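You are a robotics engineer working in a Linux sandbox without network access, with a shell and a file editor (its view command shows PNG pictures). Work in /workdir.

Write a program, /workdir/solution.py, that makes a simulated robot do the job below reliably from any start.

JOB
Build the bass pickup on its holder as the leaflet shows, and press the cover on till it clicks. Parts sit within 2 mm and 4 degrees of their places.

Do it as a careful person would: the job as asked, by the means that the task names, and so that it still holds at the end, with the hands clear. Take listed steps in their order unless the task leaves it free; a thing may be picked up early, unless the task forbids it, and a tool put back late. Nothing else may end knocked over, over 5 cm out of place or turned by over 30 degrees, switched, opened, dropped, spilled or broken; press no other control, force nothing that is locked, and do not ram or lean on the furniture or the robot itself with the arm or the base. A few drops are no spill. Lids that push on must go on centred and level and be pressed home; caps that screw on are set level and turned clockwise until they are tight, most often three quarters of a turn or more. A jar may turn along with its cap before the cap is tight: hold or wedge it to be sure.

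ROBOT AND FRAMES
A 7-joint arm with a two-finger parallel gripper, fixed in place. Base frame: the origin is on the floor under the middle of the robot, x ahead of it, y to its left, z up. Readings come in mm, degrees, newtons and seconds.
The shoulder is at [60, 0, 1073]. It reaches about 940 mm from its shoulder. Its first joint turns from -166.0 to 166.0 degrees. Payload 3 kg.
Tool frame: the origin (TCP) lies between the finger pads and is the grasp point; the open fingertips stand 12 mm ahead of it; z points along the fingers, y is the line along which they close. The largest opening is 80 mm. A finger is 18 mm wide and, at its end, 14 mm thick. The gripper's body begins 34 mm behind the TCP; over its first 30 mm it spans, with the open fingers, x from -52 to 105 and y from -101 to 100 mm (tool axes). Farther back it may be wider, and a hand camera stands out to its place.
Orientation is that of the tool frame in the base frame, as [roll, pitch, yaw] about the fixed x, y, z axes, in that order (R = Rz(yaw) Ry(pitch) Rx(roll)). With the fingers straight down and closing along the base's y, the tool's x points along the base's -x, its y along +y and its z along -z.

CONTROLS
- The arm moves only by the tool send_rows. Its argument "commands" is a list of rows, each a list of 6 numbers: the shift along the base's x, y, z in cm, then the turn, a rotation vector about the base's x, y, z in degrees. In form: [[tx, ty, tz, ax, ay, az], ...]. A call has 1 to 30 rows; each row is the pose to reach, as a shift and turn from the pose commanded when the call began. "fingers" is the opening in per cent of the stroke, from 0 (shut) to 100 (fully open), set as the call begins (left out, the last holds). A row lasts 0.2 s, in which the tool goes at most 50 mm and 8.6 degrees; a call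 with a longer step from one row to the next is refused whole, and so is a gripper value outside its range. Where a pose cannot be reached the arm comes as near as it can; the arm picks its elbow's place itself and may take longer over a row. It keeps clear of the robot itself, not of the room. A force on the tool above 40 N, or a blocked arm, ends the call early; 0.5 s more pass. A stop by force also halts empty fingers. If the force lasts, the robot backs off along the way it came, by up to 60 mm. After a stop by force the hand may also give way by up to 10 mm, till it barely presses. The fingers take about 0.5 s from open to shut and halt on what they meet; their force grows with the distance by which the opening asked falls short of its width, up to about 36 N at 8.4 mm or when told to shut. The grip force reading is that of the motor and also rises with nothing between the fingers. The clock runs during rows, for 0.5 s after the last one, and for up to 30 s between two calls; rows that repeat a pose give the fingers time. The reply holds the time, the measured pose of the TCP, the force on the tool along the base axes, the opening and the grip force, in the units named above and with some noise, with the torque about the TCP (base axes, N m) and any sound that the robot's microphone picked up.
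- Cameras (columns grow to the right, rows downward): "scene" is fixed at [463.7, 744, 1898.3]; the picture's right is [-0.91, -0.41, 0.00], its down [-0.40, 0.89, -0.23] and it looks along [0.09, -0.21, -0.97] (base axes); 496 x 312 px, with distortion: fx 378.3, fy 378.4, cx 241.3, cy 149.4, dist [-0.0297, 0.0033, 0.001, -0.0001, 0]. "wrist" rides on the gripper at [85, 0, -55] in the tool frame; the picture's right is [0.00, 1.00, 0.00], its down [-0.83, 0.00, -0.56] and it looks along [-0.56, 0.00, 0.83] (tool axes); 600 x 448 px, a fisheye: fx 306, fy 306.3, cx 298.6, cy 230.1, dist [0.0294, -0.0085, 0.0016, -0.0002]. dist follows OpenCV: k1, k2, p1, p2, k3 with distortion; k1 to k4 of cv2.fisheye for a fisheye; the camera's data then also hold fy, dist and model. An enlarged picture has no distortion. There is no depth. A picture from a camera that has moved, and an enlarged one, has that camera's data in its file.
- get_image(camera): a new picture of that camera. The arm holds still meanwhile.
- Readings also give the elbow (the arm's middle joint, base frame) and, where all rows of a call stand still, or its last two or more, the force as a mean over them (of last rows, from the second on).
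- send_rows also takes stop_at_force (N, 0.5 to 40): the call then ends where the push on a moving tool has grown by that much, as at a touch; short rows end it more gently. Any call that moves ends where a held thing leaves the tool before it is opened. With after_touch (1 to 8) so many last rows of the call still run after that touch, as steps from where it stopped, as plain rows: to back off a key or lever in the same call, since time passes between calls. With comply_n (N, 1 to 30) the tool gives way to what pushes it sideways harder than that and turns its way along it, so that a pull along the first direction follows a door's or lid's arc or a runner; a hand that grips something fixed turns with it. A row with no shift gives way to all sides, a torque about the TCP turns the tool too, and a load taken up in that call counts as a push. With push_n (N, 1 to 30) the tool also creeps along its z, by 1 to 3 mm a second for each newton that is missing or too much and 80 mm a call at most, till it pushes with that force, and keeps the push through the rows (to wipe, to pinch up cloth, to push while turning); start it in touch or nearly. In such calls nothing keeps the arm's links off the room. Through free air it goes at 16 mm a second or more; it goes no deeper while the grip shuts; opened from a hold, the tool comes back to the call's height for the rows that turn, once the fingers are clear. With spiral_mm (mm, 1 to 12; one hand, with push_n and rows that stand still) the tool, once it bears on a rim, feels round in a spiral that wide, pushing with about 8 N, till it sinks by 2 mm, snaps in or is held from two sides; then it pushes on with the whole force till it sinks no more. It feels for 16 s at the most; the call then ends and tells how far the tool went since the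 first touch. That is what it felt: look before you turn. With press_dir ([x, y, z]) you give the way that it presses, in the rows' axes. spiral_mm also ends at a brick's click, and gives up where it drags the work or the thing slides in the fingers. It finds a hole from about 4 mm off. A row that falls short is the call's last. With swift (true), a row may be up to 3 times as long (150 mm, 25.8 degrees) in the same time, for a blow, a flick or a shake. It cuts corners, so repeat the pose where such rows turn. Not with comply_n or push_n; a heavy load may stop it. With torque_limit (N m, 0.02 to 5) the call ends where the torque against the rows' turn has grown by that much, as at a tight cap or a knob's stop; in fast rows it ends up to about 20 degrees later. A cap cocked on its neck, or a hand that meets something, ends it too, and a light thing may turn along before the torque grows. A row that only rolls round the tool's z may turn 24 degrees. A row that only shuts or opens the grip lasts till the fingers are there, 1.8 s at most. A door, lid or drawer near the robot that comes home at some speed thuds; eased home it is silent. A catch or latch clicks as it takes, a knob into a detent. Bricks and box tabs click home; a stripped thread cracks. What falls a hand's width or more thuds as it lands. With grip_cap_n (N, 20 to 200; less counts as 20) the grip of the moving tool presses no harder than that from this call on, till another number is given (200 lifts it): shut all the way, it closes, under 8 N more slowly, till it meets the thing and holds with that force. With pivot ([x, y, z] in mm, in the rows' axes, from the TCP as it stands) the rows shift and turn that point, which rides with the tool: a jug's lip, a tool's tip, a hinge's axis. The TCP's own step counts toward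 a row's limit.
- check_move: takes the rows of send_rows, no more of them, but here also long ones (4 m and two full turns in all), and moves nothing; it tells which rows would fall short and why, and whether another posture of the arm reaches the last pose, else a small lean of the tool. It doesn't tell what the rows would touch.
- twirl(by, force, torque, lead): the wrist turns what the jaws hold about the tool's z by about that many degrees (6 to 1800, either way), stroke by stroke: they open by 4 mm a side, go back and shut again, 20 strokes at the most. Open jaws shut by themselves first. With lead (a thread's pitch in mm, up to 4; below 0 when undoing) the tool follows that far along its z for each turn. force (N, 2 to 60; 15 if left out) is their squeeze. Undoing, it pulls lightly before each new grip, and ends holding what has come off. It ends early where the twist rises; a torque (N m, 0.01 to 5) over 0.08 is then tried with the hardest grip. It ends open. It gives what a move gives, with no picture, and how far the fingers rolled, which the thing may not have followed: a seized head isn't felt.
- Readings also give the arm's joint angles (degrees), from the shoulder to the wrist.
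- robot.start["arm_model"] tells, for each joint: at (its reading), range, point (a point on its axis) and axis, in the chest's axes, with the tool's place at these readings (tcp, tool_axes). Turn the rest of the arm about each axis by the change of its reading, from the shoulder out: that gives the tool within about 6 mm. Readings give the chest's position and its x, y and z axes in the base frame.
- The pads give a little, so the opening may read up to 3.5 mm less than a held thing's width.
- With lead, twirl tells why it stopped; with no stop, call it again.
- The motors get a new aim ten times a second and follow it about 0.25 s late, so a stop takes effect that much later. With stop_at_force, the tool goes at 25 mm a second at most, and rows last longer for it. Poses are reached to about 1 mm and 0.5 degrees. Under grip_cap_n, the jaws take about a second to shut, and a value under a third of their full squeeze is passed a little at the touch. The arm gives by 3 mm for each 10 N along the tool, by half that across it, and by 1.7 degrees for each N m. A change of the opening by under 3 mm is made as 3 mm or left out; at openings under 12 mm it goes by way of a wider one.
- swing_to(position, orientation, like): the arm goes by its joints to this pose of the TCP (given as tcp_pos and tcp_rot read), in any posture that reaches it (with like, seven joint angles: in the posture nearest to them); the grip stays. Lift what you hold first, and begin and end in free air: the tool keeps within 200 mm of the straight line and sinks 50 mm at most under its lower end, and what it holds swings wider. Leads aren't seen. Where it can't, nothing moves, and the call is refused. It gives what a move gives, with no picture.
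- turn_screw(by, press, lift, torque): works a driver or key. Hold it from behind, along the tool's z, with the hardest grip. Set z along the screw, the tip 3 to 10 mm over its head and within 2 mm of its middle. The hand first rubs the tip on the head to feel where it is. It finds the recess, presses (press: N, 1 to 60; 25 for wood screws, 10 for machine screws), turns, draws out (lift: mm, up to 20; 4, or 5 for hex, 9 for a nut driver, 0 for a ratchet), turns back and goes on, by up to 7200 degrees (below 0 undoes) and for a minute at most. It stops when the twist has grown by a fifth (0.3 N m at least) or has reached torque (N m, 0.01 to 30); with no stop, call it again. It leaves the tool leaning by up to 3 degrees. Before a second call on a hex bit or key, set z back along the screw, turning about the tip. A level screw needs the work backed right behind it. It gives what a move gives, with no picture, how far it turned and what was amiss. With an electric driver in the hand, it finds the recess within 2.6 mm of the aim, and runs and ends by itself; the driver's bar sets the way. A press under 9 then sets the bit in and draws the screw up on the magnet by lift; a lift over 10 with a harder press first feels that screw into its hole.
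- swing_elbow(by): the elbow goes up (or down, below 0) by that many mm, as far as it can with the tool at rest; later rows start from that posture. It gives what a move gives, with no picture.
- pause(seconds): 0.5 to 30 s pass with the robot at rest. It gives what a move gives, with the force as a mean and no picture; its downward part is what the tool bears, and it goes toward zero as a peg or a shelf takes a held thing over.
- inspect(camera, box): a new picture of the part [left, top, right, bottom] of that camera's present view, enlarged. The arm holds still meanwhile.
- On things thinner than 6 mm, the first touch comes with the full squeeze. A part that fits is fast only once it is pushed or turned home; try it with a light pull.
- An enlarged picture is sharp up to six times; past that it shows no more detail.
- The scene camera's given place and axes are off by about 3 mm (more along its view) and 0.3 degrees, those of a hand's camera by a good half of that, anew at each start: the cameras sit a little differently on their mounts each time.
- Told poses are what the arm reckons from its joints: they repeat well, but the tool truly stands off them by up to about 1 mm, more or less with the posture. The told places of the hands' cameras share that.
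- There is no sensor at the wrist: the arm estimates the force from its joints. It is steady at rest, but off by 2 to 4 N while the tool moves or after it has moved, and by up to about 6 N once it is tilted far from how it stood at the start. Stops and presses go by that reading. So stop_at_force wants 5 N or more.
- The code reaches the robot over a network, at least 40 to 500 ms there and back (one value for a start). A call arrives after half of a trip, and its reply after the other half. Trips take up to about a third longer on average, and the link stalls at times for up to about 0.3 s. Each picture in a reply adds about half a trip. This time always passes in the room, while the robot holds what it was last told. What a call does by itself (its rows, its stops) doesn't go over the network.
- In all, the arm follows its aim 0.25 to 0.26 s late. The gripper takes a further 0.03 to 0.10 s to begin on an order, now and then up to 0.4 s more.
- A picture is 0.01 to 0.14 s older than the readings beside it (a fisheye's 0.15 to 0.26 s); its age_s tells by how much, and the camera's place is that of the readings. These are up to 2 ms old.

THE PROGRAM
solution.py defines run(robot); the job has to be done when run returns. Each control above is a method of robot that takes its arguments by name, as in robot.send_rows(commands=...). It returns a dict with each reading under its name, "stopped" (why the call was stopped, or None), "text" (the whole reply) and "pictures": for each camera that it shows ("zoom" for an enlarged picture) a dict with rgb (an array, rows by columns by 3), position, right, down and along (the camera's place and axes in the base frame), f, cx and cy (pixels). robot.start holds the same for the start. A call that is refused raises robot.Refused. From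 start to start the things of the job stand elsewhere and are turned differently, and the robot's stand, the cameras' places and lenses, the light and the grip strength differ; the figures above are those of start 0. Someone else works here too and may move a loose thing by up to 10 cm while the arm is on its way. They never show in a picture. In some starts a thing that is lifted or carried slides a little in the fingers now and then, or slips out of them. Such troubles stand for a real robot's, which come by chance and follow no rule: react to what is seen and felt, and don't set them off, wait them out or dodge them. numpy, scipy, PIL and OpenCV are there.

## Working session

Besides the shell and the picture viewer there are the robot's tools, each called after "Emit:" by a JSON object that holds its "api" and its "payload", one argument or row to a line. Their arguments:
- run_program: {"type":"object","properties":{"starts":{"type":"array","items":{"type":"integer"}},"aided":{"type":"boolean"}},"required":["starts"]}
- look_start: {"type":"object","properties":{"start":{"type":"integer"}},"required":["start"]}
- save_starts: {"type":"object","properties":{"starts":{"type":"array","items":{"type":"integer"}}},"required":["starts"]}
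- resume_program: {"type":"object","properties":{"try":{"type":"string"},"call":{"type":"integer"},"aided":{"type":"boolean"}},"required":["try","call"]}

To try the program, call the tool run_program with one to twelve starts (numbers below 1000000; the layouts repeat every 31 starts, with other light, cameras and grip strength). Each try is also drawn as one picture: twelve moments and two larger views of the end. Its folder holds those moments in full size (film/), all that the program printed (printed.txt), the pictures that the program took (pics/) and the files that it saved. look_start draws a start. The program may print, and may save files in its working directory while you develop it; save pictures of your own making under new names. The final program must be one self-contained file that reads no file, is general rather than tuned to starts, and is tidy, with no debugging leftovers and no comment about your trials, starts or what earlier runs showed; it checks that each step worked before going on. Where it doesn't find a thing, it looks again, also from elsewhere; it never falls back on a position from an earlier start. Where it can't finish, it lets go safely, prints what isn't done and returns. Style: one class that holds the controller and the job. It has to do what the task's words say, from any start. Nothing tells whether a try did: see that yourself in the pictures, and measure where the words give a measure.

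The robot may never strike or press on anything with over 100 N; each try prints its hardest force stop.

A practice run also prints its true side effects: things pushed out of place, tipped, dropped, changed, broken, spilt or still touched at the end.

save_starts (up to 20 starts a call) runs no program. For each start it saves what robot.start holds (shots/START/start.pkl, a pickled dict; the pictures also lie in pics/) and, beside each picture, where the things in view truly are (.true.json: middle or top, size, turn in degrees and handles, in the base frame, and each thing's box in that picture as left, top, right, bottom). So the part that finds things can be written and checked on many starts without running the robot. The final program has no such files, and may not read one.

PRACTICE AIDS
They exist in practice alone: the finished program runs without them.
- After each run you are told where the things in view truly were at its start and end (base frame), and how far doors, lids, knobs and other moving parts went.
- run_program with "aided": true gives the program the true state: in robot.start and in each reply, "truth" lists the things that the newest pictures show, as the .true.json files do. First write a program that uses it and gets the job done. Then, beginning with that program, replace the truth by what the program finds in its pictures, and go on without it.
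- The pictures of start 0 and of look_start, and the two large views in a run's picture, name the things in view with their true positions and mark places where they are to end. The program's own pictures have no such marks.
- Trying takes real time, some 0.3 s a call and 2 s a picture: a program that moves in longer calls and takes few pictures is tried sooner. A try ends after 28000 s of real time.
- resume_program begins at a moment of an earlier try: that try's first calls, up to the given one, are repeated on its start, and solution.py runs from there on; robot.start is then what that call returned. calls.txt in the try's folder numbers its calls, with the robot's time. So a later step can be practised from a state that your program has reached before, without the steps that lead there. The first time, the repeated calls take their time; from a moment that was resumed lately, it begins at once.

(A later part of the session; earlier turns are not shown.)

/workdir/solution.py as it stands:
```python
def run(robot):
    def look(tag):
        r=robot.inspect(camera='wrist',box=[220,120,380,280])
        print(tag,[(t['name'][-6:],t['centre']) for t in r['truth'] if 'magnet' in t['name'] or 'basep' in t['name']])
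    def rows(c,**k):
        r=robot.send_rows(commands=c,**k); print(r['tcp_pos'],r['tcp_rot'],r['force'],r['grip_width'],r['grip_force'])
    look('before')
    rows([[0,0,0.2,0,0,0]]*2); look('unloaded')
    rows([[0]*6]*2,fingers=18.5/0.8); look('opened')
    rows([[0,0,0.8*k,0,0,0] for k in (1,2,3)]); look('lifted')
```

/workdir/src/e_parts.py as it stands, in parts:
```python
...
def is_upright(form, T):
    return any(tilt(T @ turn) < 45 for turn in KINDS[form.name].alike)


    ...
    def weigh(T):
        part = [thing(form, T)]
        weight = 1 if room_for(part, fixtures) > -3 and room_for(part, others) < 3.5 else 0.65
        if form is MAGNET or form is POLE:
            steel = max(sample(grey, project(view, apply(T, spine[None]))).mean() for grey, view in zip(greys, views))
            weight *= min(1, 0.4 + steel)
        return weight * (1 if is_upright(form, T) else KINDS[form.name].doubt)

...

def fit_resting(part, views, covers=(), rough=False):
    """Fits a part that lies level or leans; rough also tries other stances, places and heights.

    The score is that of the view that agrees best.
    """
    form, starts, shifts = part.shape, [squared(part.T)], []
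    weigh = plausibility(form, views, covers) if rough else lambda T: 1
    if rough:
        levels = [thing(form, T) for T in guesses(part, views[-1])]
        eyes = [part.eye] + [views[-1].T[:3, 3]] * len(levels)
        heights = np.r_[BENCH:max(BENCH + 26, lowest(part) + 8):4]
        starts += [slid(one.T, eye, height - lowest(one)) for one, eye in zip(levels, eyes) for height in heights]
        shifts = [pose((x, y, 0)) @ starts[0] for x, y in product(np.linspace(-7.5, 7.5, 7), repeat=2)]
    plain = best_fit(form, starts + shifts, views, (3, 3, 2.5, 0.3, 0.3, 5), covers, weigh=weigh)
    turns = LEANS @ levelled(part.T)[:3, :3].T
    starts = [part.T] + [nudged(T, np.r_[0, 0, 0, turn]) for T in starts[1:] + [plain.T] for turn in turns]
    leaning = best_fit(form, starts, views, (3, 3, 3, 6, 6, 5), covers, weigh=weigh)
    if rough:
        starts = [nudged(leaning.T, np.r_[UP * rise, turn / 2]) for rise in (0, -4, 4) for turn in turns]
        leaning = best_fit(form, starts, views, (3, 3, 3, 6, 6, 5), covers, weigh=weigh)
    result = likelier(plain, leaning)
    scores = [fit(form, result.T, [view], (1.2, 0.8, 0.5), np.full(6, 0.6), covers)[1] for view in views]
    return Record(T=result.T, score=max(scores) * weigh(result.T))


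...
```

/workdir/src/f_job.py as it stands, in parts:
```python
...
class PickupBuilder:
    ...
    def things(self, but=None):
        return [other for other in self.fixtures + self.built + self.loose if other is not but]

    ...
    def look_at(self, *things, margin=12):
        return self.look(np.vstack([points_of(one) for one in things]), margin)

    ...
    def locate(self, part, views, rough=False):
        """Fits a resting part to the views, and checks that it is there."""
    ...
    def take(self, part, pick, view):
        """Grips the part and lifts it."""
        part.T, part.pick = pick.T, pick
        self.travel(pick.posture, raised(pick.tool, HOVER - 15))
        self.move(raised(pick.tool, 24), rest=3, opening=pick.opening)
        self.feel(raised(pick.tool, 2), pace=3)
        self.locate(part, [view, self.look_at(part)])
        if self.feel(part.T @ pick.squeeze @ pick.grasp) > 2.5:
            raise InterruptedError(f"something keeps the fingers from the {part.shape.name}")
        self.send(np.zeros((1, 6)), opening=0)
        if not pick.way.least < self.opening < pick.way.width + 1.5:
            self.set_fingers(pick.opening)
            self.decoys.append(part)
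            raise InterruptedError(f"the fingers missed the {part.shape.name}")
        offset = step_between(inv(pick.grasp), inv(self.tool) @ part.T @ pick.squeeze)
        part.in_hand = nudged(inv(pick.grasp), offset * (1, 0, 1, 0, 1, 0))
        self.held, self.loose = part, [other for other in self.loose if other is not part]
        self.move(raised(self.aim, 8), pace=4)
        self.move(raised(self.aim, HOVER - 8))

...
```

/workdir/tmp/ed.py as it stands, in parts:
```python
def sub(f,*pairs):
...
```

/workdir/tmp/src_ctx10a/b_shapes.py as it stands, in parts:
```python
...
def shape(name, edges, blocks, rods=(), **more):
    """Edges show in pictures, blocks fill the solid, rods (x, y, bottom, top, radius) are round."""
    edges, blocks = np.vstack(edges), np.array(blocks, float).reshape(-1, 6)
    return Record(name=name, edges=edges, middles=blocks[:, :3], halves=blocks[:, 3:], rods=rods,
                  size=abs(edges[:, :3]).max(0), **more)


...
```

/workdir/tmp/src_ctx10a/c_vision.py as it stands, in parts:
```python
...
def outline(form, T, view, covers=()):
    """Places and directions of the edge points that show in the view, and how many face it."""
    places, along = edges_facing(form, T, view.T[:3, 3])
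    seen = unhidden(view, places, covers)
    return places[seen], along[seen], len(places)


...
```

```bash
cd /workdir; cat src/a_geometry.py src/c_vision.py; cat tmp/t27.py; cat tmp/wrap.py
```

```text
"""Builds a bass pickup on its holder: baseplate, magnet, coil, four pole pieces, cover.

Units are mm, degrees and newtons. A pose is a 4 x 4 matrix in the robot's base frame.
"""
import re
from contextlib import suppress
from functools import cache
from heapq import heappop, heappush
from itertools import chain, cycle, islice, product
from types import SimpleNamespace as Record

import cv2
import numpy as np
from numpy.linalg import inv, norm
from scipy.spatial.transform import Rotation

BENCH = 900.0
AHEAD, LEFT, UP = np.eye(3)
SIDES = (1, -1)


# ---------------------------------------------------------------- geometry

def unit(v):
    return v / np.maximum(norm(v, axis=-1, keepdims=True), 1e-12)


def pose(place=(0, 0, 0), turn=(0, 0, 0)):
    """The pose with this place and this rotation vector."""
    T = np.eye(4)
    T[:3, :3] = Rotation.from_rotvec(turn, degrees=True).as_matrix()
    T[:3, 3] = place
    return T


def apply(T, points):
    return points @ T[:3, :3].T + T[:3, 3]


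def nudged(T, step):
    """T shifted by step[:3] and turned about its own origin by step[3:], in base axes."""
    moved = pose(turn=step[3:]) @ T
    moved[:3, 3] = T[:3, 3] + step[:3]
    return moved


def step_between(A, B):
    """The step with which nudged(A, step) is B."""
    turn = Rotation.from_matrix(B[:3, :3] @ A[:3, :3].T).as_rotvec(degrees=True)
    return np.r_[B[:3, 3] - A[:3, 3], turn]


def raised(T, height):
    return pose(UP * height) @ T


def about(point, turn):
    """The turn about an axis through the point."""
    return pose(point, turn) @ pose(-point)


def tilt(T):
    return np.degrees(np.arccos(np.clip(T[2, 2], -1, 1)))


def heading(v):
    return np.degrees(np.arctan2(v[1], v[0]))


def levelled(T):
    return pose(T[:3, 3], UP * heading(T[:3, 0]))


# ---------------------------------------------------------------- vision

def make_view(rgb, T, f, centre, covers=()):
    """A pinhole picture; covers are things that hid parts of it."""
    opponent = np.float32([[0.33, 1.1, 0.55], [0.34, -1.1, 0.55], [0.33, 0, -1.1]])
    image = cv2.GaussianBlur(np.float32(rgb) @ opponent, (0, 0), 0.7)
    return Record(rgb=rgb, image=image, T=T, f=f, centre=np.array(centre), covers=list(covers))


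def camera_pose(picture):
    axes = np.transpose([picture["right"], picture["down"], picture["along"]])
    return pose(picture["position"], Rotation.from_matrix(axes).as_rotvec(degrees=True))


def project(view, points):
    local = (points - view.T[:3, 3]) @ view.T[:3, :3]
    return local[..., :2] / np.maximum(local[..., 2:], 1) * view.f + view.centre


def sample(image, pixels):
    return cv2.remap(image, np.float32(pixels), None, cv2.INTER_LINEAR, borderMode=cv2.BORDER_REPLICATE)


def inside(view, pixels, margin):
    return ((pixels > margin) & (pixels < np.array(view.rgb.shape[1::-1]) - 1 - margin)).all(-1)


def hidden(points, eye, form, shrink):
    """Which points the shape's blocks hide from the eye, all in the shape's frame."""
    rays = (eye - points + 1e-9)[:, None]
    mid = (form.middles - points[:, None]) / rays
    half = np.maximum(form.halves - shrink, 0) / abs(rays)
    enter, leave = (mid - half).max(2), (mid + half).min(2)
    return ((enter < leave) & (leave > 0) & (enter < 1)).any(1)


def unhidden(view, points, covers=()):
    seen = inside(view, project(view, points), 4)
    for cover in [*view.covers, *covers]:
        back = inv(cover.T)
        seen[seen] = ~hidden(apply(back, points[seen]), apply(back, view.T[:3, 3]), cover.shape, -0.5)
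    return seen


def edges_facing(form, T, eye):
    """Places and directions of the edge points that the shape at T shows to the eye."""
    eye, edges = apply(inv(T), eye), [form.edges]
    for x, y, bottom, top, radius in form.rods:
        front = unit((eye - (x, y, 0)) * (1, 1, 0))
        for side in np.outer(SIDES, np.cross(UP, front) * radius):
            edges.append(line(side + (x, y, bottom), side + (x, y, top), front, front, 1.2))
    places, along, normal, other = np.hsplit(np.vstack(edges), 4)
    rays = unit(eye - places)
    facing = np.sort([(normal * rays).sum(1), (other * rays).sum(1)], 0)
    blunt = abs((normal * other).sum(1) - 0.8) < 0.15
    shown = np.where(blunt, facing[0] * facing[1] < 0, facing[1] > 0.08)
    shown &= (abs((along * rays).sum(1)) < 0.97) & ~hidden(places + rays * 0.3, eye, form, 0.35)
    return apply(T, places[shown]), along[shown] @ T[:3, :3].T


def outline(form, T, view, covers=()):
    """Places and directions of the edge points that show in the view, and how many face it."""
    places, along = edges_facing(form, T, view.T[:3, 3])
    seen = unhidden(view, places, covers)
    return places[seen], along[seen], len(places)


def edges_near(view, places, along, reach):
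    """For each edge point: the direction across it, offsets of picture edges, their strength, px/mm."""
    pixels = project(view, places)
    tangent = unit(project(view, places + along * 0.1) - pixels)
    across = unit(np.cross(along, places - view.T[:3, 3]))
    normal = tangent[:, ::-1] * (1, -1)
    scale = ((project(view, places + across * 0.1) - pixels) * normal).sum(1) * 10
    normal, scale = normal * np.sign(scale)[:, None], abs(scale)
    span = max(reach * np.median(scale), 2)
    step = max(0.5, span / 12)
    steps = np.arange(-np.ceil(span / step) - 2, np.ceil(span / step) + 3) * step
    taps = np.arange(-2, 3) * np.clip(np.median(scale) * 0.3, 0.7, 2)
    probes = pixels[:, None] + normal[:, None] * steps[:, None]
    profile = np.mean([sample(view.image, probes + tangent[:, None] * tap) for tap in taps], 0)
    slope = norm(profile[:, 2:] - profile[:, :-2], axis=2) / (2 * step)
    before, peak, after = slope[:, :-2], slope[:, 1:-1], slope[:, 2:]
    shift = np.clip(0.5 * (before - after) / np.minimum(before - 2 * peak + after, -1e-6), -0.5, 0.5)
    strength = np.where((peak >= before) & (peak > after), peak ** 2 / (peak ** 2 + 9), 0)
    return across, (steps[2:-2] + step * shift) / scale[:, None], strength, scale


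def fit(form, T, views, reaches, spread, covers=(), expected=None, frame=np.eye(4)):
    """Fits the shape's edges to the views. Returns the pose and the share of edges that agree.

    reaches: how far from the edges each round searches; spread: how far the pose may
    lie from the expected one, as shifts and turns along the frame's axes.
    """
    expected = T if expected is None else expected
    axes = np.kron(np.eye(2), frame[:3, :3]) / spread
    stiffness = axes @ axes.T
    for reach in reaches:
        found, facing = [], 0
        for view in views:
            places, along, count = outline(form, T, view, covers)
            facing += count
            if len(places) > 5:
                across, offsets, strength, scale = edges_near(view, places, along, reach)
                levers = np.c_[across, np.radians(np.cross(places - T[:3, 3], across))]
                found.append((levers, offsets, strength, scale))
        if not found:
            return T, 0.0
        step, pull = np.zeros(6), stiffness @ step_between(T, expected)
        for softness in (0.6, 0.45, 0.3, 0.25):
            matrix, vector, agreement = stiffness, pull, []
            for levers, offsets, strength, scale in found:
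                width = np.maximum(reach * softness, 0.6 / scale)
                weights = strength / (1 + ((offsets - (levers @ step)[:, None]) / width[:, None]) ** 2) ** 2
                best = np.arange(len(weights)), weights.argmax(1)
                agreement.append(weights[best])
                weighted = levers.T * (0.1 * weights[best] / width ** 2)
                matrix, vector = matrix + weighted @ levers, vector + weighted @ offsets[best]
            step = np.linalg.solve(matrix, vector)
        T = nudged(T, step)
    agreement = np.concatenate(agreement)
    return T, float(agreement.sum() / max(len(agreement), 0.3 * facing))


def bird_view(views, frame, half_x, half_y, grain):
    """Joins views from one place, the widest first, into one that looks straight down on frame."""
    xs, ys = np.arange(-half_x, half_x, grain), np.arange(half_y, -half_y, -grain)
    ground = apply(frame, np.dstack([*np.meshgrid(xs, ys), np.zeros((len(ys), len(xs)))]))
    picture = None
    for view in views:
        pixels = project(view, ground)
        tile = sample(np.float32(view.rgb), pixels)
        border = np.minimum(pixels, np.array(view.rgb.shape[1::-1]) - 1 - pixels).min(2)
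        if picture is None:
            picture = tile
        elif (border > 0).any():
            gain = np.median(((picture[..., 2] + 1) / (tile[..., 2] + 1))[border > 0])
            blend = np.float32(np.clip(border / 12, 0, 1))[..., None]
            picture += blend * (tile * gain - picture)
    eye = apply(inv(frame), views[0].T[:3, 3])
    centre = (eye[0] + half_x) / grain, (half_y - eye[1]) / grain
    return make_view(picture, frame @ pose(eye, (180, 0, 0)), eye[2] / grain, centre, views[0].covers)


def edge_field(view, blur):
    """Edge density, whatever the contrast, as cosine and sine of twice the edges' angle."""
    dx, dy = (cv2.Sobel(view.image, -1, *order, scale=1 / 8) for order in ((1, 0), (0, 1)))
    xx, yy, xy = (dx * dx).sum(2), (dy * dy).sum(2), (dx * dy).sum(2)
    level = cv2.GaussianBlur(xx + yy, (0, 0), 2) + 6
    field = np.dstack([yy - xx, -2 * xy]) / level[..., None]
    return cv2.GaussianBlur(field, (0, 0), blur) * blur / 2


def propose(form, stance, view, grain, turns, count):
    """Where in a bird view the shape, posed as stance over the bench, matches best."""
    height = view.T[2, 3] - BENCH
    stride = grain * view.f / height
    field = edge_field(view, 0.8 * stride)
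    rows, columns = (np.array(field.shape[:2]) / stride).astype(int)
    places, along = edges_facing(form, stance, UP * 1e4)
    places, along = (a[::max(1, len(a) // 80)] for a in (places, along))
    pad = int(norm(places[:, :2], axis=1).max() / grain) + 2
    grid = np.dstack(np.meshgrid(np.arange(-pad, columns + pad), np.arange(-pad, rows + pad))) * stride
    levels, bins = np.round(places[:, 2] / 2) * 2, np.radians(np.arange(16) * 22.5)
    layers = {}
    for z in set(levels):
        pixels = view.centre + (grid - view.centre) * height / (height - z)
        layer = cv2.remap(field, np.float32(pixels), None, cv2.INTER_LINEAR)
        layers[z] = [np.clip(layer @ np.float32([np.cos(a), np.sin(a)]), -0.2, 0.6) for a in bins]
    best, best_turn = np.full((rows, columns), -1e3, np.float32), np.zeros((rows, columns))
    for turn in turns:
        to_picture = view.T[:3, :2].T @ pose(turn=UP * turn)[:3, :3]
        shifts = np.round(places[:, :2] @ to_picture[:, :2].T / grain).astype(int) + pad
        kinds = np.round(heading(to_picture @ along.T) / 11.25).astype(int) % 16
        score = np.zeros_like(best)
        for (u, v), kind, z in zip(shifts, kinds, levels):
            score += layers[z][kind][v:v + rows, u:u + columns]
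        best_turn[score > best] = turn
        best = np.maximum(best, score)
    found = []
    for _ in range(count):
        v, u = np.unravel_index(best.argmax(), best.shape)
        place = apply(view.T, np.r_[(np.array([u, v]) * stride - view.centre) / view.f, 1] * height)
        found.append((pose(place, UP * best_turn[v, u]) @ stance, best[v, u] / len(places)))
        cv2.circle(best, (int(u), int(v)), max(4, pad // 4), -1e3, -1)
    return found


def match(form, poses, view, blur):
    """How well the edges of a flat shape match the view at each of many poses."""
    field, scores = edge_field(view, blur), []
    for some in np.array_split(np.float32(poses), len(poses) // 2000 + 1):
        turned = some[:, :3, :3].transpose(0, 2, 1)
        places = form.edges[:, :3] @ turned + some[:, None, :3, 3]
        pixels = project(view, places)
        x, y = unit(project(view, places + form.edges[:, 3:6] @ turned) - pixels).transpose(2, 0, 1)
        c, s = sample(field, pixels).transpose(2, 0, 1)
        agreement = np.clip(c * (x * x - y * y) + s * 2 * x * y, -0.2, 0.6)
        scores.append((agreement * inside(view, pixels, 2)).mean(1))
    return np.concatenate(scores)


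def tones(view):
    """Maps from 0 to 1 of how much greyer and how much darker than the bench each pixel is."""
    colour = np.log(cv2.GaussianBlur(np.float32(view.rgb), (0, 0), 1.2) + 8)
    bright = colour[::4, ::4][colour[::4, ::4].mean(2) > np.median(colour[::4, ::4].mean(2))]
    colour -= np.median(bright, 0)
    grey = np.clip((colour[..., 2] - colour[..., 0]) / 0.14, 0, 1)
    return grey, np.clip((-colour.mean(2) - 0.4) / 0.3, 0, 1)


def pixel_hull(view, points):
    return cv2.convexHull(np.int32(project(view, points)))


def contrast(form, T, view, tone):
    """How much more of the tone lies just within the shape's outline than round it."""
    places, along = edges_facing(form, T, T[:3, 3] + UP * 1e4)
    out = unit(np.cross(UP, along))
    out *= np.sign(((places - middle(form, T)) * out).sum(1))[:, None]
    within, around = sample(tone, project(view, np.array([places - 2.5 * out, places + 6 * out])))
    return within.mean() - around.mean()


from show import *
from multiprocessing import Pool
cv2.setNumThreads(1)
NM={'baseplate':'pickup baseplate','magnet':'bar magnet','coil':'wound coil','pole piece':'pole piece','cover':'pickup cover'}
def one(run):
    d,view=loadrun(run); out=[]
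    for i,f in enumerate(d['log']):
        if f['kind']=='fit_resting' and not f['rough'] and len(f['views'])==2 and f['views'][1]-f['views'][0]==1 and d['views'][f['views'][1]]['opening']<78:
            form=FORM[f['name']]; covers=[thing(FORM[n],T) for n,T in f['covers']]
            sc=[fit(form,f['T'],[view(k)],(1.2,0.8,0.5),np.full(6,0.6),covers)[1] for k in f['views']]
            C=[np.array(t_['centre']) for t_ in d['views'][f['views'][-1]]['truth'] or [] if t_['name']==NM[form.name] and 'centre' in t_]
            out.append((round(sc[1],2),round(sc[0],2),run,i,form.name,round(min([norm(middle(form,f['T'])-x) for x in C],default=99),1)))
    return out
if __name__=='__main__':
    R=sum(Pool(2).map(one,[os.path.basename(r) for p in ('036','037','045') for r in glob.glob(f'/workdir/runs/{p}_*')]),[])
    R.sort(); print(len(R))
    for r in R[:18]: print(*r)
    print([r for r in R if r[-1]>3])
# dev wrapper: loads src/*.py, logs calls and views to log.txt / log.pkl
import sys,glob,pickle,time,os,traceback
def load_program():
    G={'__name__':'prog'}
    src=''.join(open(f).read() for f in sorted(glob.glob('/workdir/src/*.py')))
    open('program.py','w').write(src)
    exec(compile(src,'program.py','exec'),G); return G
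def run(robot,hook=None):
    G=load_program(); np=G['np']; G['cv2'].setNumThreads(1); B=G['PickupBuilder']; np.set_printoptions(precision=1,suppress=True,linewidth=200)
    log=[]; views=[]; t0=time.time(); me=[]; out=open('log.txt','w'); depth=[0]; calls=[0]
    def P(T): return f"[{T[0,3]:.1f} {T[1,3]:.1f} {T[2,3]:.1f} h{G['heading'](T[:3,0]):.1f} t{G['tilt'](T):.1f}]"
    def say(*a): print(f"{me[0].reply['time_s']:.0f}" if me else '',*a,flush=True,file=out)
    def loud(*a): say('!!',*a); print(f"{me[0].reply['time_s']:.0f}" if me else '',*[str(x)[:110] for x in a])
    G['print']=loud
    def wrap(name,after=None,before=None):
        if not hasattr(B,name): return
        f=getattr(B,name)
        def g(self,*a,**k):
            me[:]=[self]
            if before: before(self,*a,**k)
            r=f(self,*a,**k)
            if after: after(self,r,*a,**k)
            return r
        setattr(B,name,g)
    last=[None]; ins=robot.inspect
    def inspect(**k):
        r=ins(**k); last[0]=r.get('truth'); return r
    robot.inspect=inspect
    sw=robot.swing_to
    def swing_to(**k):
        try: return sw(**k)
        except robot.Refused as e:
            say('  REFUSED',np.array(k['position']),np.array(k['orientation']),'like',np.array(k['like']),'from',me[0].joints,str(e)[:260]); raise
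    robot.swing_to=swing_to
    NAMES={'baseplate':'pickup baseplate','magnet':'bar magnet','coil':'wound coil','pole piece':'pole piece','cover':'pickup cover'}
    def err(form,T,k,R):
        c=[np.array(t['centre']) for t in views[k]['truth'] or [] if t['name']==NAMES.get(form.name) and 'centre' in t]
        if not c: return ''
        m=G['middle'](form,T); return 'E '+str(R@min((m-x for x in c),key=G['norm']))
    def zoomed(s,v,box):
        v.k=len(views); views.append(dict(truth=last[0],rgb=v.rgb,T=v.T,f=v.f,centre=v.centre,tool=s.tool,opening=s.opening,time=s.reply['time_s']))
    wrap('zoom',zoomed)
    def fitter(name,get):
        f=G[name]
        def g(*a,**k):
            c=time.process_time(); depth[0]+=1; r=f(*a,**k); depth[0]-=1
            if depth[0]: return r
            form,start,vs,covers,extra=get(*a,**k); ks=[v.k for v in vs]
            log.append(dict(name=form.name,kind=name,views=ks,T=r.T,score=r.score,start=start,covers=[(c_.shape.name,c_.T) for c_ in list(covers)+vs[-1].covers[3:]],**extra))
            d=G['step_between'](start,r.T); R=me[0].tool[:3,:3]; x=G['unit'](np.cross(R[:,1],[0,0,-1])); R=np.array([x,np.cross([0,0,1],x),[0,0,1]])
            say(f' fit#{len(log)-1} {name[4:8]} {form.name[:4]} v{ks} {r.score:.2f} {P(r.T)} d',np.r_[R@d[:3],R@d[3:]],err(form,r.T,ks[-1],R)); return r
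        G[name]=g
    fitter('best_fit',lambda form,starts,vs,spread,covers=(),*a,**k:(form,starts[0],vs,covers,{}))
    fitter('fit_resting',lambda part,vs,covers=(),rough=False:(part.shape,part.T,vs,covers,dict(rough=rough,eye=part.eye)))
    fitter('fit_held',lambda part,tool,v:(part.shape,tool@part.in_hand,[v],(),dict(in_hand=part.in_hand,tool=tool)))
    wrap('survey',lambda s,r,*a,**k: (say('survey v%d'%(len(views)-4),' '.join(f"{p.shape.name[:4]}{P(p.T)}{p.score:.2f}" for p in s.loose)),state(s,'survey')))
    wrap('find_fixtures',lambda s,r: say('fixtures',[P(p.T) for p in s.fixtures],s.camera[:3,3]))
    def noted(s,reply,aim=None,touching=False):
        if aim is None: return
        calls[0]+=1
        for l in reply['text'].splitlines():
            if 'leant' in l: loud(l)
        extra=[l for l in reply['text'].splitlines() if any(w in l.lower() for w in ('heard',))]
        if reply['stopped'] or extra: say('  stop' if reply['stopped'] else '  snd',np.array(reply['tcp_pos']),'F',np.array(reply['force']),'w',reply['grip_width'],(reply['stopped'] or '')[11:].split(';')[0][:70],*extra)
    wrap('note',None,noted)
    wrap('try_swing',lambda s,r,q,T=None,*a,**k: say('  swing',P(s.aim),q.round().astype(int),'off',(s.joints-q).round()[[0,2]],'room',s.arm_room([q,s.joints]).round()))
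    wrap('feel',lambda s,r,goal,*a,**k: say('  feel left %.1f'%r,'F',np.array(s.reply['force'])))
    def lined(s,r,goal): say('  lined',G['step_between'](goal,s.tool@s.held.in_hand).round(2).tolist(),'calls',calls[0]-lined.n)
    wrap('line_up',lined,lambda s,g: setattr(lined,'n',calls[0]))
    def pitch(T): return round(np.degrees(np.arctan2(T[2,0],-T[2,2])))
    states=[]
    def state(s,what):
        rec=lambda L:[(p.shape.name,p.T,getattr(p,'eye',None)) for p in L]
        states.append(dict(what=what,time=s.reply['time_s'],joints=s.joints,fixtures=rec(s.fixtures),built=rec(s.built),loose=rec(s.loose)))
    wrap('plan',lambda s,r,part,*a,**k: (state(s,'plan'),say(f'plan st{len(states)-1}',part.shape.name,r and (P(r.tool),'w',r.way.width,'p',pitch(r.tool),round(float(r.cost),1),r.opening))))
    wrap('take',lambda s,r,part,pick,v: say('TOOK',part.shape.name,'w',s.opening))
    wrap('sits',lambda s,r,part,*a: say('SITS',part.shape.name,r) if r else loud('not seated',part.shape.name))
    wrap('put_down',None,lambda s: loud('put_down',s.held.shape.name))
    wrap('drag',None,lambda s,touch,pull: loud('drag',pull,'p',pitch(touch.tool),'r%.0f'%np.degrees(np.arcsin(touch.tool[2,1])),'room %.0f'%s.arm_room(touch.posture)[0]))
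    def sent(s,r,steps,*a,**k):
        room=s.arm_room(s.joints)[0]
        if room<30 or G['norm'](G['step_between'](s.aim,s.tool)[:3])>3: say('   sent',np.array(steps[-1],float)[:3],'err',G['step_between'](s.aim,s.tool)[:3],'q',s.joints.round().astype(int),'room %.0f'%room,'F',np.array(s.reply['force']))
    wrap('send',sent)
    wrap('advance',None,lambda s: say('-- advance',len(s.built)))
    if hook: hook(G,B,wrap,say,P)
    try: G['run'](robot)
    except Exception: traceback.print_exc(file=out); print(traceback.format_exc()[-300:])
    finally:
        pickle.dump(dict(log=log,views=views,states=states,start={k:v for k,v in robot.start.items()}),open('log.pkl','wb'))
        loud(f'built {len(me[0].built)} real {time.time()-t0:.0f}s cpu {time.process_time():.0f}s views {len(views)}')
```

```bash
cd /workdir; cat src/b_shapes.py; cat tmp/ed.py; cat tmp/show.py
```

```text
# ---------------------------------------------------------------- shapes
# An edge is a row of sample points: place, direction, and the normals of its two faces.
# A shape has its origin in the middle of its underside and its length along x.

def line(a, b, normal, other_normal, step=2.0):
    a, b = np.array(a, float), np.array(b, float)
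    count = max(2, round(norm(b - a) / step))
    places = a + (np.arange(count)[:, None] + 0.5) / count * (b - a)
    return np.c_[places, np.tile(np.r_[unit(b - a), normal, other_normal], (count, 1))]


def arc(centre, radius, up=1, out=1, span=(0, 360), step=1.5):
    first, last = np.radians(span)
    count = max(2, round((last - first) * radius / step))
    angles = first + (last - first) * (np.arange(count) + 0.5) / count
    spokes = np.c_[np.cos(angles), np.sin(angles), 0 * angles]
    return np.c_[centre + radius * spokes, np.cross(UP, spokes),
                 np.tile(UP * up, (count, 1)), spokes * out]


def rim(centre, hx, hy, radius=0.4, up=1, step=2.0):
    """The edge round a level rectangle with rounded corners."""
    x, y, edges = hx - radius, hy - radius, []
    for s in SIDES:
        if x > 1:
            edges.append(line((-x, s * hy, 0), (x, s * hy, 0), UP * up, LEFT * s, step))
        if y > 1:
            edges.append(line((s * hx, -y, 0), (s * hx, y, 0), UP * up, AHEAD * s, step))
    if radius > 2:
        for k, corner in enumerate([(x, y, 0), (-x, y, 0), (-x, -y, 0), (x, -y, 0)]):
            edges.append(arc(corner, radius, up, span=(90 * k, 90 * k + 90), step=step))
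    return np.vstack(edges) + np.r_[centre, np.zeros(9)]


def block(x, y, hx, hy, bottom, top):
    return x, y, (bottom + top) / 2, hx, hy, (top - bottom) / 2


def shape(name, edges, blocks, rods=(), **more):
    """Edges show in pictures, blocks fill the solid, rods (x, y, bottom, top, radius) are round."""
    edges, blocks = np.vstack(edges), np.array(blocks, float).reshape(-1, 6)
    return Record(name=name, edges=edges, middles=blocks[:, :3], halves=blocks[:, 3:], rods=rods,
                  size=abs(edges[:, :3]).max(0), **more)


def middle(form, T):
    return apply(T, UP * form.size[2] / 2)


def plate_shape():
    edges, blocks = [], [block(0, 0, 44.5, 16.5, 0, 2), block(0, 0, 56.5, 5, 0, 2)]
    for z, up in ((2, 1), (0, -1)):
        body, ears = rim((0, 0, z), 46.4, 16.5, 6.5, up), rim((0, 0, z), 58, 6.5, 5.4, up)
        edges += [body[abs(body[:, 1]) > 7.3], ears[abs(ears[:, 0]) > 47.4]]
    for s in SIDES:
        edges += [arc((s * 52, 0, 2), 2.15, out=-1, step=0.8), arc((s * 39, 0, 16.2), 0.67, step=0.8)]
        blocks.append(block(s * 39, 0, 1.2, 1.2, 2, 15.5))
        for x, y, hx, hy in ((33.35, 0, 0.75, 4), (21.8, 7.7, 5, 0.75), (21.8, -7.7, 5, 0.75)):
            edges.append(rim((s * x, y, 6.1), hx, hy, step=1.2))
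            blocks.append(block(s * x, y, hx, hy, 2, 5.8))
    return shape("baseplate", edges, blocks, [(s * 39, 0, 2, 13, 1.5) for s in SIDES])


def magnet_shape():
    edges = [rim((0, 0, 6), 32, 6.25), rim((0, 0, 0), 32, 6.25, up=-1)]
    edges += [line((32 * s, -6, z), (32 * s, 6, z), UP * up, AHEAD * s, 1)
              for s in SIDES for z, up in ((6, 1), (0, -1))]
    edges += [line((32 * s, 6.25 * t, 0), (32 * s, 6.25 * t, 6), AHEAD * s, LEFT * t, 1.5)
              for s, t in product(SIDES, SIDES)]
    return shape("magnet", edges, [block(0, 0, 32, 6.25, 0, 6)])


def coil_shape():
    edges = [rim((0, 0, z), 43, 12.5, 9.4, up) for z, up in ((13.5, 1), (12.6, -1), (0, -1))]
    edges += [arc((x, 0, 13.5), 5.05, out=-1) for x in POLE_PLACES]
    edges += [arc((s * 39, 0, 13.5), 1.97, out=-1, step=1) for s in SIDES]
    blocks = [block(0, 0, hx, hy, 0, 13.8) for hx, hy in ((34, 12.5), (40, 9.5), (43, 4))]
    return shape("coil", edges, blocks)


def pole_shape():
    edges = []
    for up, end in ((1, 19.05), (-1, 0)):
        face, waist = arc((0, 0, end), 4.05, up, step=0.8), arc((0, 0, end - up * 1.1), 4.74, up, step=0.9)
        face[:, 9:] = 0.85 * face[:, 9:] + 0.53 * face[:, 6:9]
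        waist[:, 6:9] = 0.85 * waist[:, 9:] + 0.53 * waist[:, 6:9]
        edges += [face, waist]
    blocks = [block(0, 0, hx, hy, 0, 19.05) for hx, hy in ((3.7, 2), (2, 3.7))]
    return shape("pole piece", edges, blocks, [(0, 0, 1.1, 18, 4.74)])


def cover_shape():
    edges = [rim((0, 0, 23.4), 45.4, 14.8, 5.95), rim((0, 0, 22.8), 46, 15.4, 6.55),
             rim((0, 0, 0), 46, 15.4, 6.55, up=-1)]
    edges += [arc((x, 0, 23.4), 5.2, out=-1) for x in POLE_PLACES]
    corners = [(39.45 * s, 8.85 * t, 0, 22.8, 6.55) for s, t in product(SIDES, SIDES)]
    return shape("cover", edges, [block(0, 0, 41, 15.4, 0, 22.8), block(0, 0, 46, 10.5, 0, 22.8)], corners)


def holder_shape():
    edges = [rim((0, 0, 21.3), 70, 36, 1.5, step=3), rim((0, 0, 0), 70, 36, 1.5, up=-1, step=3)]
    blocks = [block(0, 0, 70, 36, -20, 21.3)]
    for s, tab in zip(SIDES, CLAMP_TABS):
        edges += [tab[abs(tab[:, 1]) > 37], arc((s * 52, 0, 29.7), 0.58, step=0.4)]
        blocks += [block(0, s * 47, 11.2, 11.2, -20, 3), block(0, s * 47, 3.5, 3.5, -20, 6),
                   block(s * 52, 0, 1.2, 1.2, 21, 29)]
    return shape("holder", edges, blocks, [(s * 52, 0, 22.5, 26, 1.6) for s in SIDES])


def board_shape():
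    slabs = [(0, 45, 105, 9), (67, 36, 32, 17), (-5.5, 40, 5, 17), (-65.5, 40, 5, 17)]
    edges = [rim((0, y, top), hx, hy, step=3) for y, hx, hy, top in slabs]
    return shape("parts board", edges, [block(0, y, hx, hy, -20, top) for y, hx, hy, top in slabs])


def leaflet_shape():
    """A leaning sheet in its own plane, y up its face: border, grid and the darkest drawings."""
    edges = [rim((0, 155, 0), 210, 152, step=12), rim((151, 68.5, 0), 45, 23.5, step=6)]
    edges += [line((-202, y, 0), (202, y, 0), UP, UP, 16) for y in (143, 276)]
    edges += [line((x, 10, 0), (x, 276, 0), UP, UP, 16) for x in (-101, 0, 101)]
    for centre in ((-151.5, 208, 0), (50.5, 74, 0)):
        corners = np.add(centre, [(-45, 2, 0), (-21, 26, 0), (45, -1, 0), (21, -26, 0)])
        edges += [line(a, b, UP, UP, 6) for a, b in zip(corners, np.roll(corners, 1, 0))]
    return shape("leaflet", edges, [block(0, 155, 211, 153, -8, 0), block(0, 100, 200, 100, -170, 0)])


def solid(name, blocks, step):
    """A shape made of blocks alone."""
    edges = []
    for row in blocks:
        centre, half = np.array(row[:3]), np.array(row[3:])
        for axis, s, t in product(range(3), SIDES, SIDES):
            ends = centre + half * np.roll([(-1, s, t), (1, s, t)], axis, 1)
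            edges += [line(*ends, UP, UP, step), np.c_[ends, np.zeros((2, 9))]]
    return shape(name, edges, blocks)


@cache
def fingers_shape(opening, stroke=0):
    """Both fingers in the tool's frame, with the room they sweep in closing by stroke."""
    steps = ((8.8, -stroke / 2, 14.3, -6, 12), (10, 9, 20, -15, -6), (11, 11, 26, -37, -15))
    return solid("fingers", [block(0, s * (opening + inner + outer) / 2, hx, (outer - inner) / 2, back, front)
                             for s in SIDES for hx, inner, outer, back, front in steps], 4)


def pads_shape(opening):
    """The edges of the finger pads that the wrist camera sees."""
    ends = [((8.8, 9.27, -4.5), (8.8, 9.27, 7)), ((7, 8.25, -5.67), (-7, 8.25, -5.67)),
            ((6.56, 1, 11.2), (6.76, 9, 11.2)), ((-8.7, 0.7, -5.67), (-8.7, 7.5, -5.67)),
            ((8.8, 0.7, -5.67), (8.8, 9, -5.67)), ((8.8, -0.15, -5), (8.8, -0.15, 0)),
            ((-8.7, -0.15, -5), (-8.7, -0.15, 0))]
    edges = [line(*(np.array(pair) + LEFT * opening / 2) * (1, s, 1), AHEAD, AHEAD, 0.6)
             for pair in ends for s in SIDES]
    return shape("pads", edges, [block(0, 0, 0, 0, 0, 0)])


POLE_PLACES = (-28.5, -9.5, 9.5, 28.5)
CLAMP_TABS = [rim((0, s * 47, 3), 11.2, 11.2) for s in SIDES]
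PLATE, MAGNET, COIL, POLE, COVER = plate_shape(), magnet_shape(), coil_shape(), pole_shape(), cover_shape()
HOLDER, BOARD, LEAFLET = holder_shape(), board_shape(), leaflet_shape()
PALM = solid("palm", [block(0, 0, 21, 101, -46, -35), block(0, 0, 31, 103, -105, -46),
                      block(-27, 0, 27, 15, -85, -43)], 12)
CAMERA = solid("camera", [block(83, 0, 15, 14, -80, -51), block(103, 0, 5, 14, -80, -60),
                          block(55, 0, 30, 8, -100, -72)], 12)
LEAN = pose(turn=(60, 0, 0))


def sub(f,*pairs):
    p='/workdir/src/'+f+'.py'; s=open(p).read()
    for a,b in zip(pairs[::2],pairs[1::2]):
        if isinstance(a,tuple):
            assert s.count(a[0])==1,(f,a[0],s.count(a[0])); i=s.index(a[0]); j=s.index(a[1],i+1); s=s[:i]+b+s[j:]
        else:
            assert s.count(a)==1,(f,a,s.count(a)); s=s.replace(a,b)
    open(p,'w').write(s)
# show.py run ncols scale fit... (vN = plain view)
from data import *
FORM={f.name:f for f in (PLATE,MAGNET,COIL,POLE,COVER,HOLDER,BOARD,LEAFLET)}
def loadrun(r):
    d=pickle.load(open(glob.glob(f'/workdir/runs/{r}/log.pkl')[0],'rb'))
    def view(k):
        v=d['views'][k]; V=make_view(v['rgb'],v['T'],v['f'],v['centre'],hand(v['tool'],v['opening'])[:2]); V.tool=v['tool']; V.opening=v['opening']; return V
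    return d,view
def label(im,t): cv2.putText(im,t,(5,20),0,.6,(0,0,255),2); return im
if __name__=='__main__':
    d,view=loadrun(sys.argv[1]); sc=float(sys.argv[3]); ims=[]
    for a in sys.argv[4:]:
        if a[0]=='v': ims.append(label(draw(view(int(a[1:])),[],sc),a)); continue
        im=None
        for n,col in zip(a.split('+'),[(255,0,255),(0,255,0),(255,255,0)]):
            f=d['log'][int(n)]; v=view(f['views'][-1])
            im=draw(v,[(FORM[f['name']],f['T'])],sc,im,col,[thing(FORM[n_],T) for n_,T in f['covers']])
        ims.append(label(im,a))
    montage(ims,int(sys.argv[2]))
def restore(d,k):
    st=d['states'][k]
    class R: Refused=RuntimeError; start=d['start']
    B=PickupBuilder(R); mk=lambda L:[thing(FORM[n],T,eye=e,score=1,searches=n in KINDS and KINDS[n].searches) for n,T,e in L]
    B.fixtures,B.built,B.loose,B.joints=mk(st['fixtures']),mk(st['built']),mk(st['loose']),st['joints']; B.tool=B.aim=tool_poses(B.arm,B.joints)[0]; return B
def nearest(B,q,bodies):
    c=np.einsum("nkij,kj->nki",link_frames(B.arm,q)[:,B.arm.links,:3],B.arm.centres)[0]
    D=np.array([distance(c,b)-B.arm.radii for b in bodies]); i,k=np.unravel_index(D.argmin(),D.shape)
    return f'{bodies[i].shape.name} ball{k} link{B.arm.links[k]} {D.min():.0f} at {c[k].round()}'
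```

```bash
cd /workdir/tmp; sed -e 's/out.append((round(sc\[1\],2),round(sc\[0\],2),/pl,_,fc=outline(form,f["T"],view(f["views"][1]),covers); out.append((round(sc[1],2),round(sc[0],2),round(len(pl)\/fc,2),/' -e "s/('036','037','045')/('036','037','044','045')/" t27.py > t28.py; time python t28.py
```

```text
335
0.0 0.64 0.0 037_start223 44 pole piece 0.3
0.0 0.72 0.0 045_start237 45 pole piece 0.8
0.04 0.81 1.0 045_start249 8 magnet 48.9
0.06 0.06 1.0 045_start245 54 cover 79.9
0.06 0.61 1.0 036_start215 18 coil 65.0
0.07 0.65 1.0 044_start220 18 cover 145.0
0.09 0.61 0.86 036_start213 1 baseplate 65.3
0.13 0.56 1.0 036_start194 67 pole piece 60.9
0.16 0.56 1.0 037_start225 47 pole piece 43.6
0.18 0.61 1.0 044_start227 3 baseplate 1.4
0.27 0.6 0.56 036_start215 8 magnet 14.9
0.36 0.47 1.0 036_start215 56 cover 1.5
0.36 0.48 0.87 045_start248 1 baseplate 1.6
0.37 0.5 1.0 044_start220 10 coil 0.7
0.38 0.44 1.0 037_start228 52 cover 1.0
0.38 0.45 0.9 037_start222 1 baseplate 1.9
0.38 0.5 0.85 036_start210 1 baseplate 0.7
0.39 0.29 1.0 037_start226 53 cover 1.5
[(0.04, 0.81, 1.0, '045_start249', 8, 'magnet', np.float64(48.9)), (0.06, 0.06, 1.0, '045_start245', 54, 'cover', np.float64(79.9)), (0.06, 0.61, 1.0, '036_start215', 18, 'coil', np.float64(65.0)), (0.07, 0.65, 1.0, '044_start220', 18, 'cover', np.float64(145.0)), (0.09, 0.61, 0.86, '036_start213', 1, 'baseplate', np.float64(65.3)), (0.13, 0.56, 1.0, '036_start194', 67, 'pole piece', np.float64(60.9)), (0.16, 0.56, 1.0, '037_start225', 47, 'pole piece', np.float64(43.6)), (0.27, 0.6, 0.56, '036_start215', 8, 'magnet', np.float64(14.9))]
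real	0m5.451s
user	0m7.968s
sys	0m2.022s
```

```bash
cd /workdir/tmp; cat > e1.py <<'EOF'
from ed import sub
sub('e_parts',
'''def fit_resting(part, views, covers=(), rough=False):''',
'''def agreement_with(view, form, T, covers):
    return fit(form, T, [view], (1.2, 0.8, 0.5), np.full(6, 0.6), covers)[1]


def is_gone(part, view, covers):
    """Whether the view shows the place of an upright part, but not the part."""
    places, _, facing = outline(part.shape, part.T, view, covers)
    shown = is_upright(part.shape, part.T) and len(places) > 0.3 * facing
    return shown and agreement_with(view, part.shape, part.T, covers) < 0.28


def fit_resting(part, views, covers=(), rough=False):''',
'''    scores = [fit(form, result.T, [view], (1.2, 0.8, 0.5), np.full(6, 0.6), covers)[1] for view in views]
    return Record(T=result.T, score=max(scores) * weigh(result.T))''',
'''    score = max(agreement_with(view, form, result.T, covers) for view in views)
    return Record(T=result.T, score=score * weigh(result.T))''')
sub('f_job',
'''        self.locate(part, [view, self.look_at(part)])
''',
'''        close_view = self.look_at(part)
        self.locate(part, [view, close_view])
        if is_gone(part, close_view, self.things(but=part)):
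            raise InterruptedError(f"the {part.shape.name} has been moved")
''')
EOF
python e1.py; cd ..; cp tmp/solution_wrap.py solution.py; cat solution.py; cat src/*.py > /tmp/chk.py; python -c "import ast;ast.parse(open('/tmp/chk.py').read())"; awk 'length>120' /tmp/chk.py; cp -r src tmp/src_ctx11a
```

```text
import sys
sys.path.insert(0, '/workdir/tmp')
from wrap import run
```

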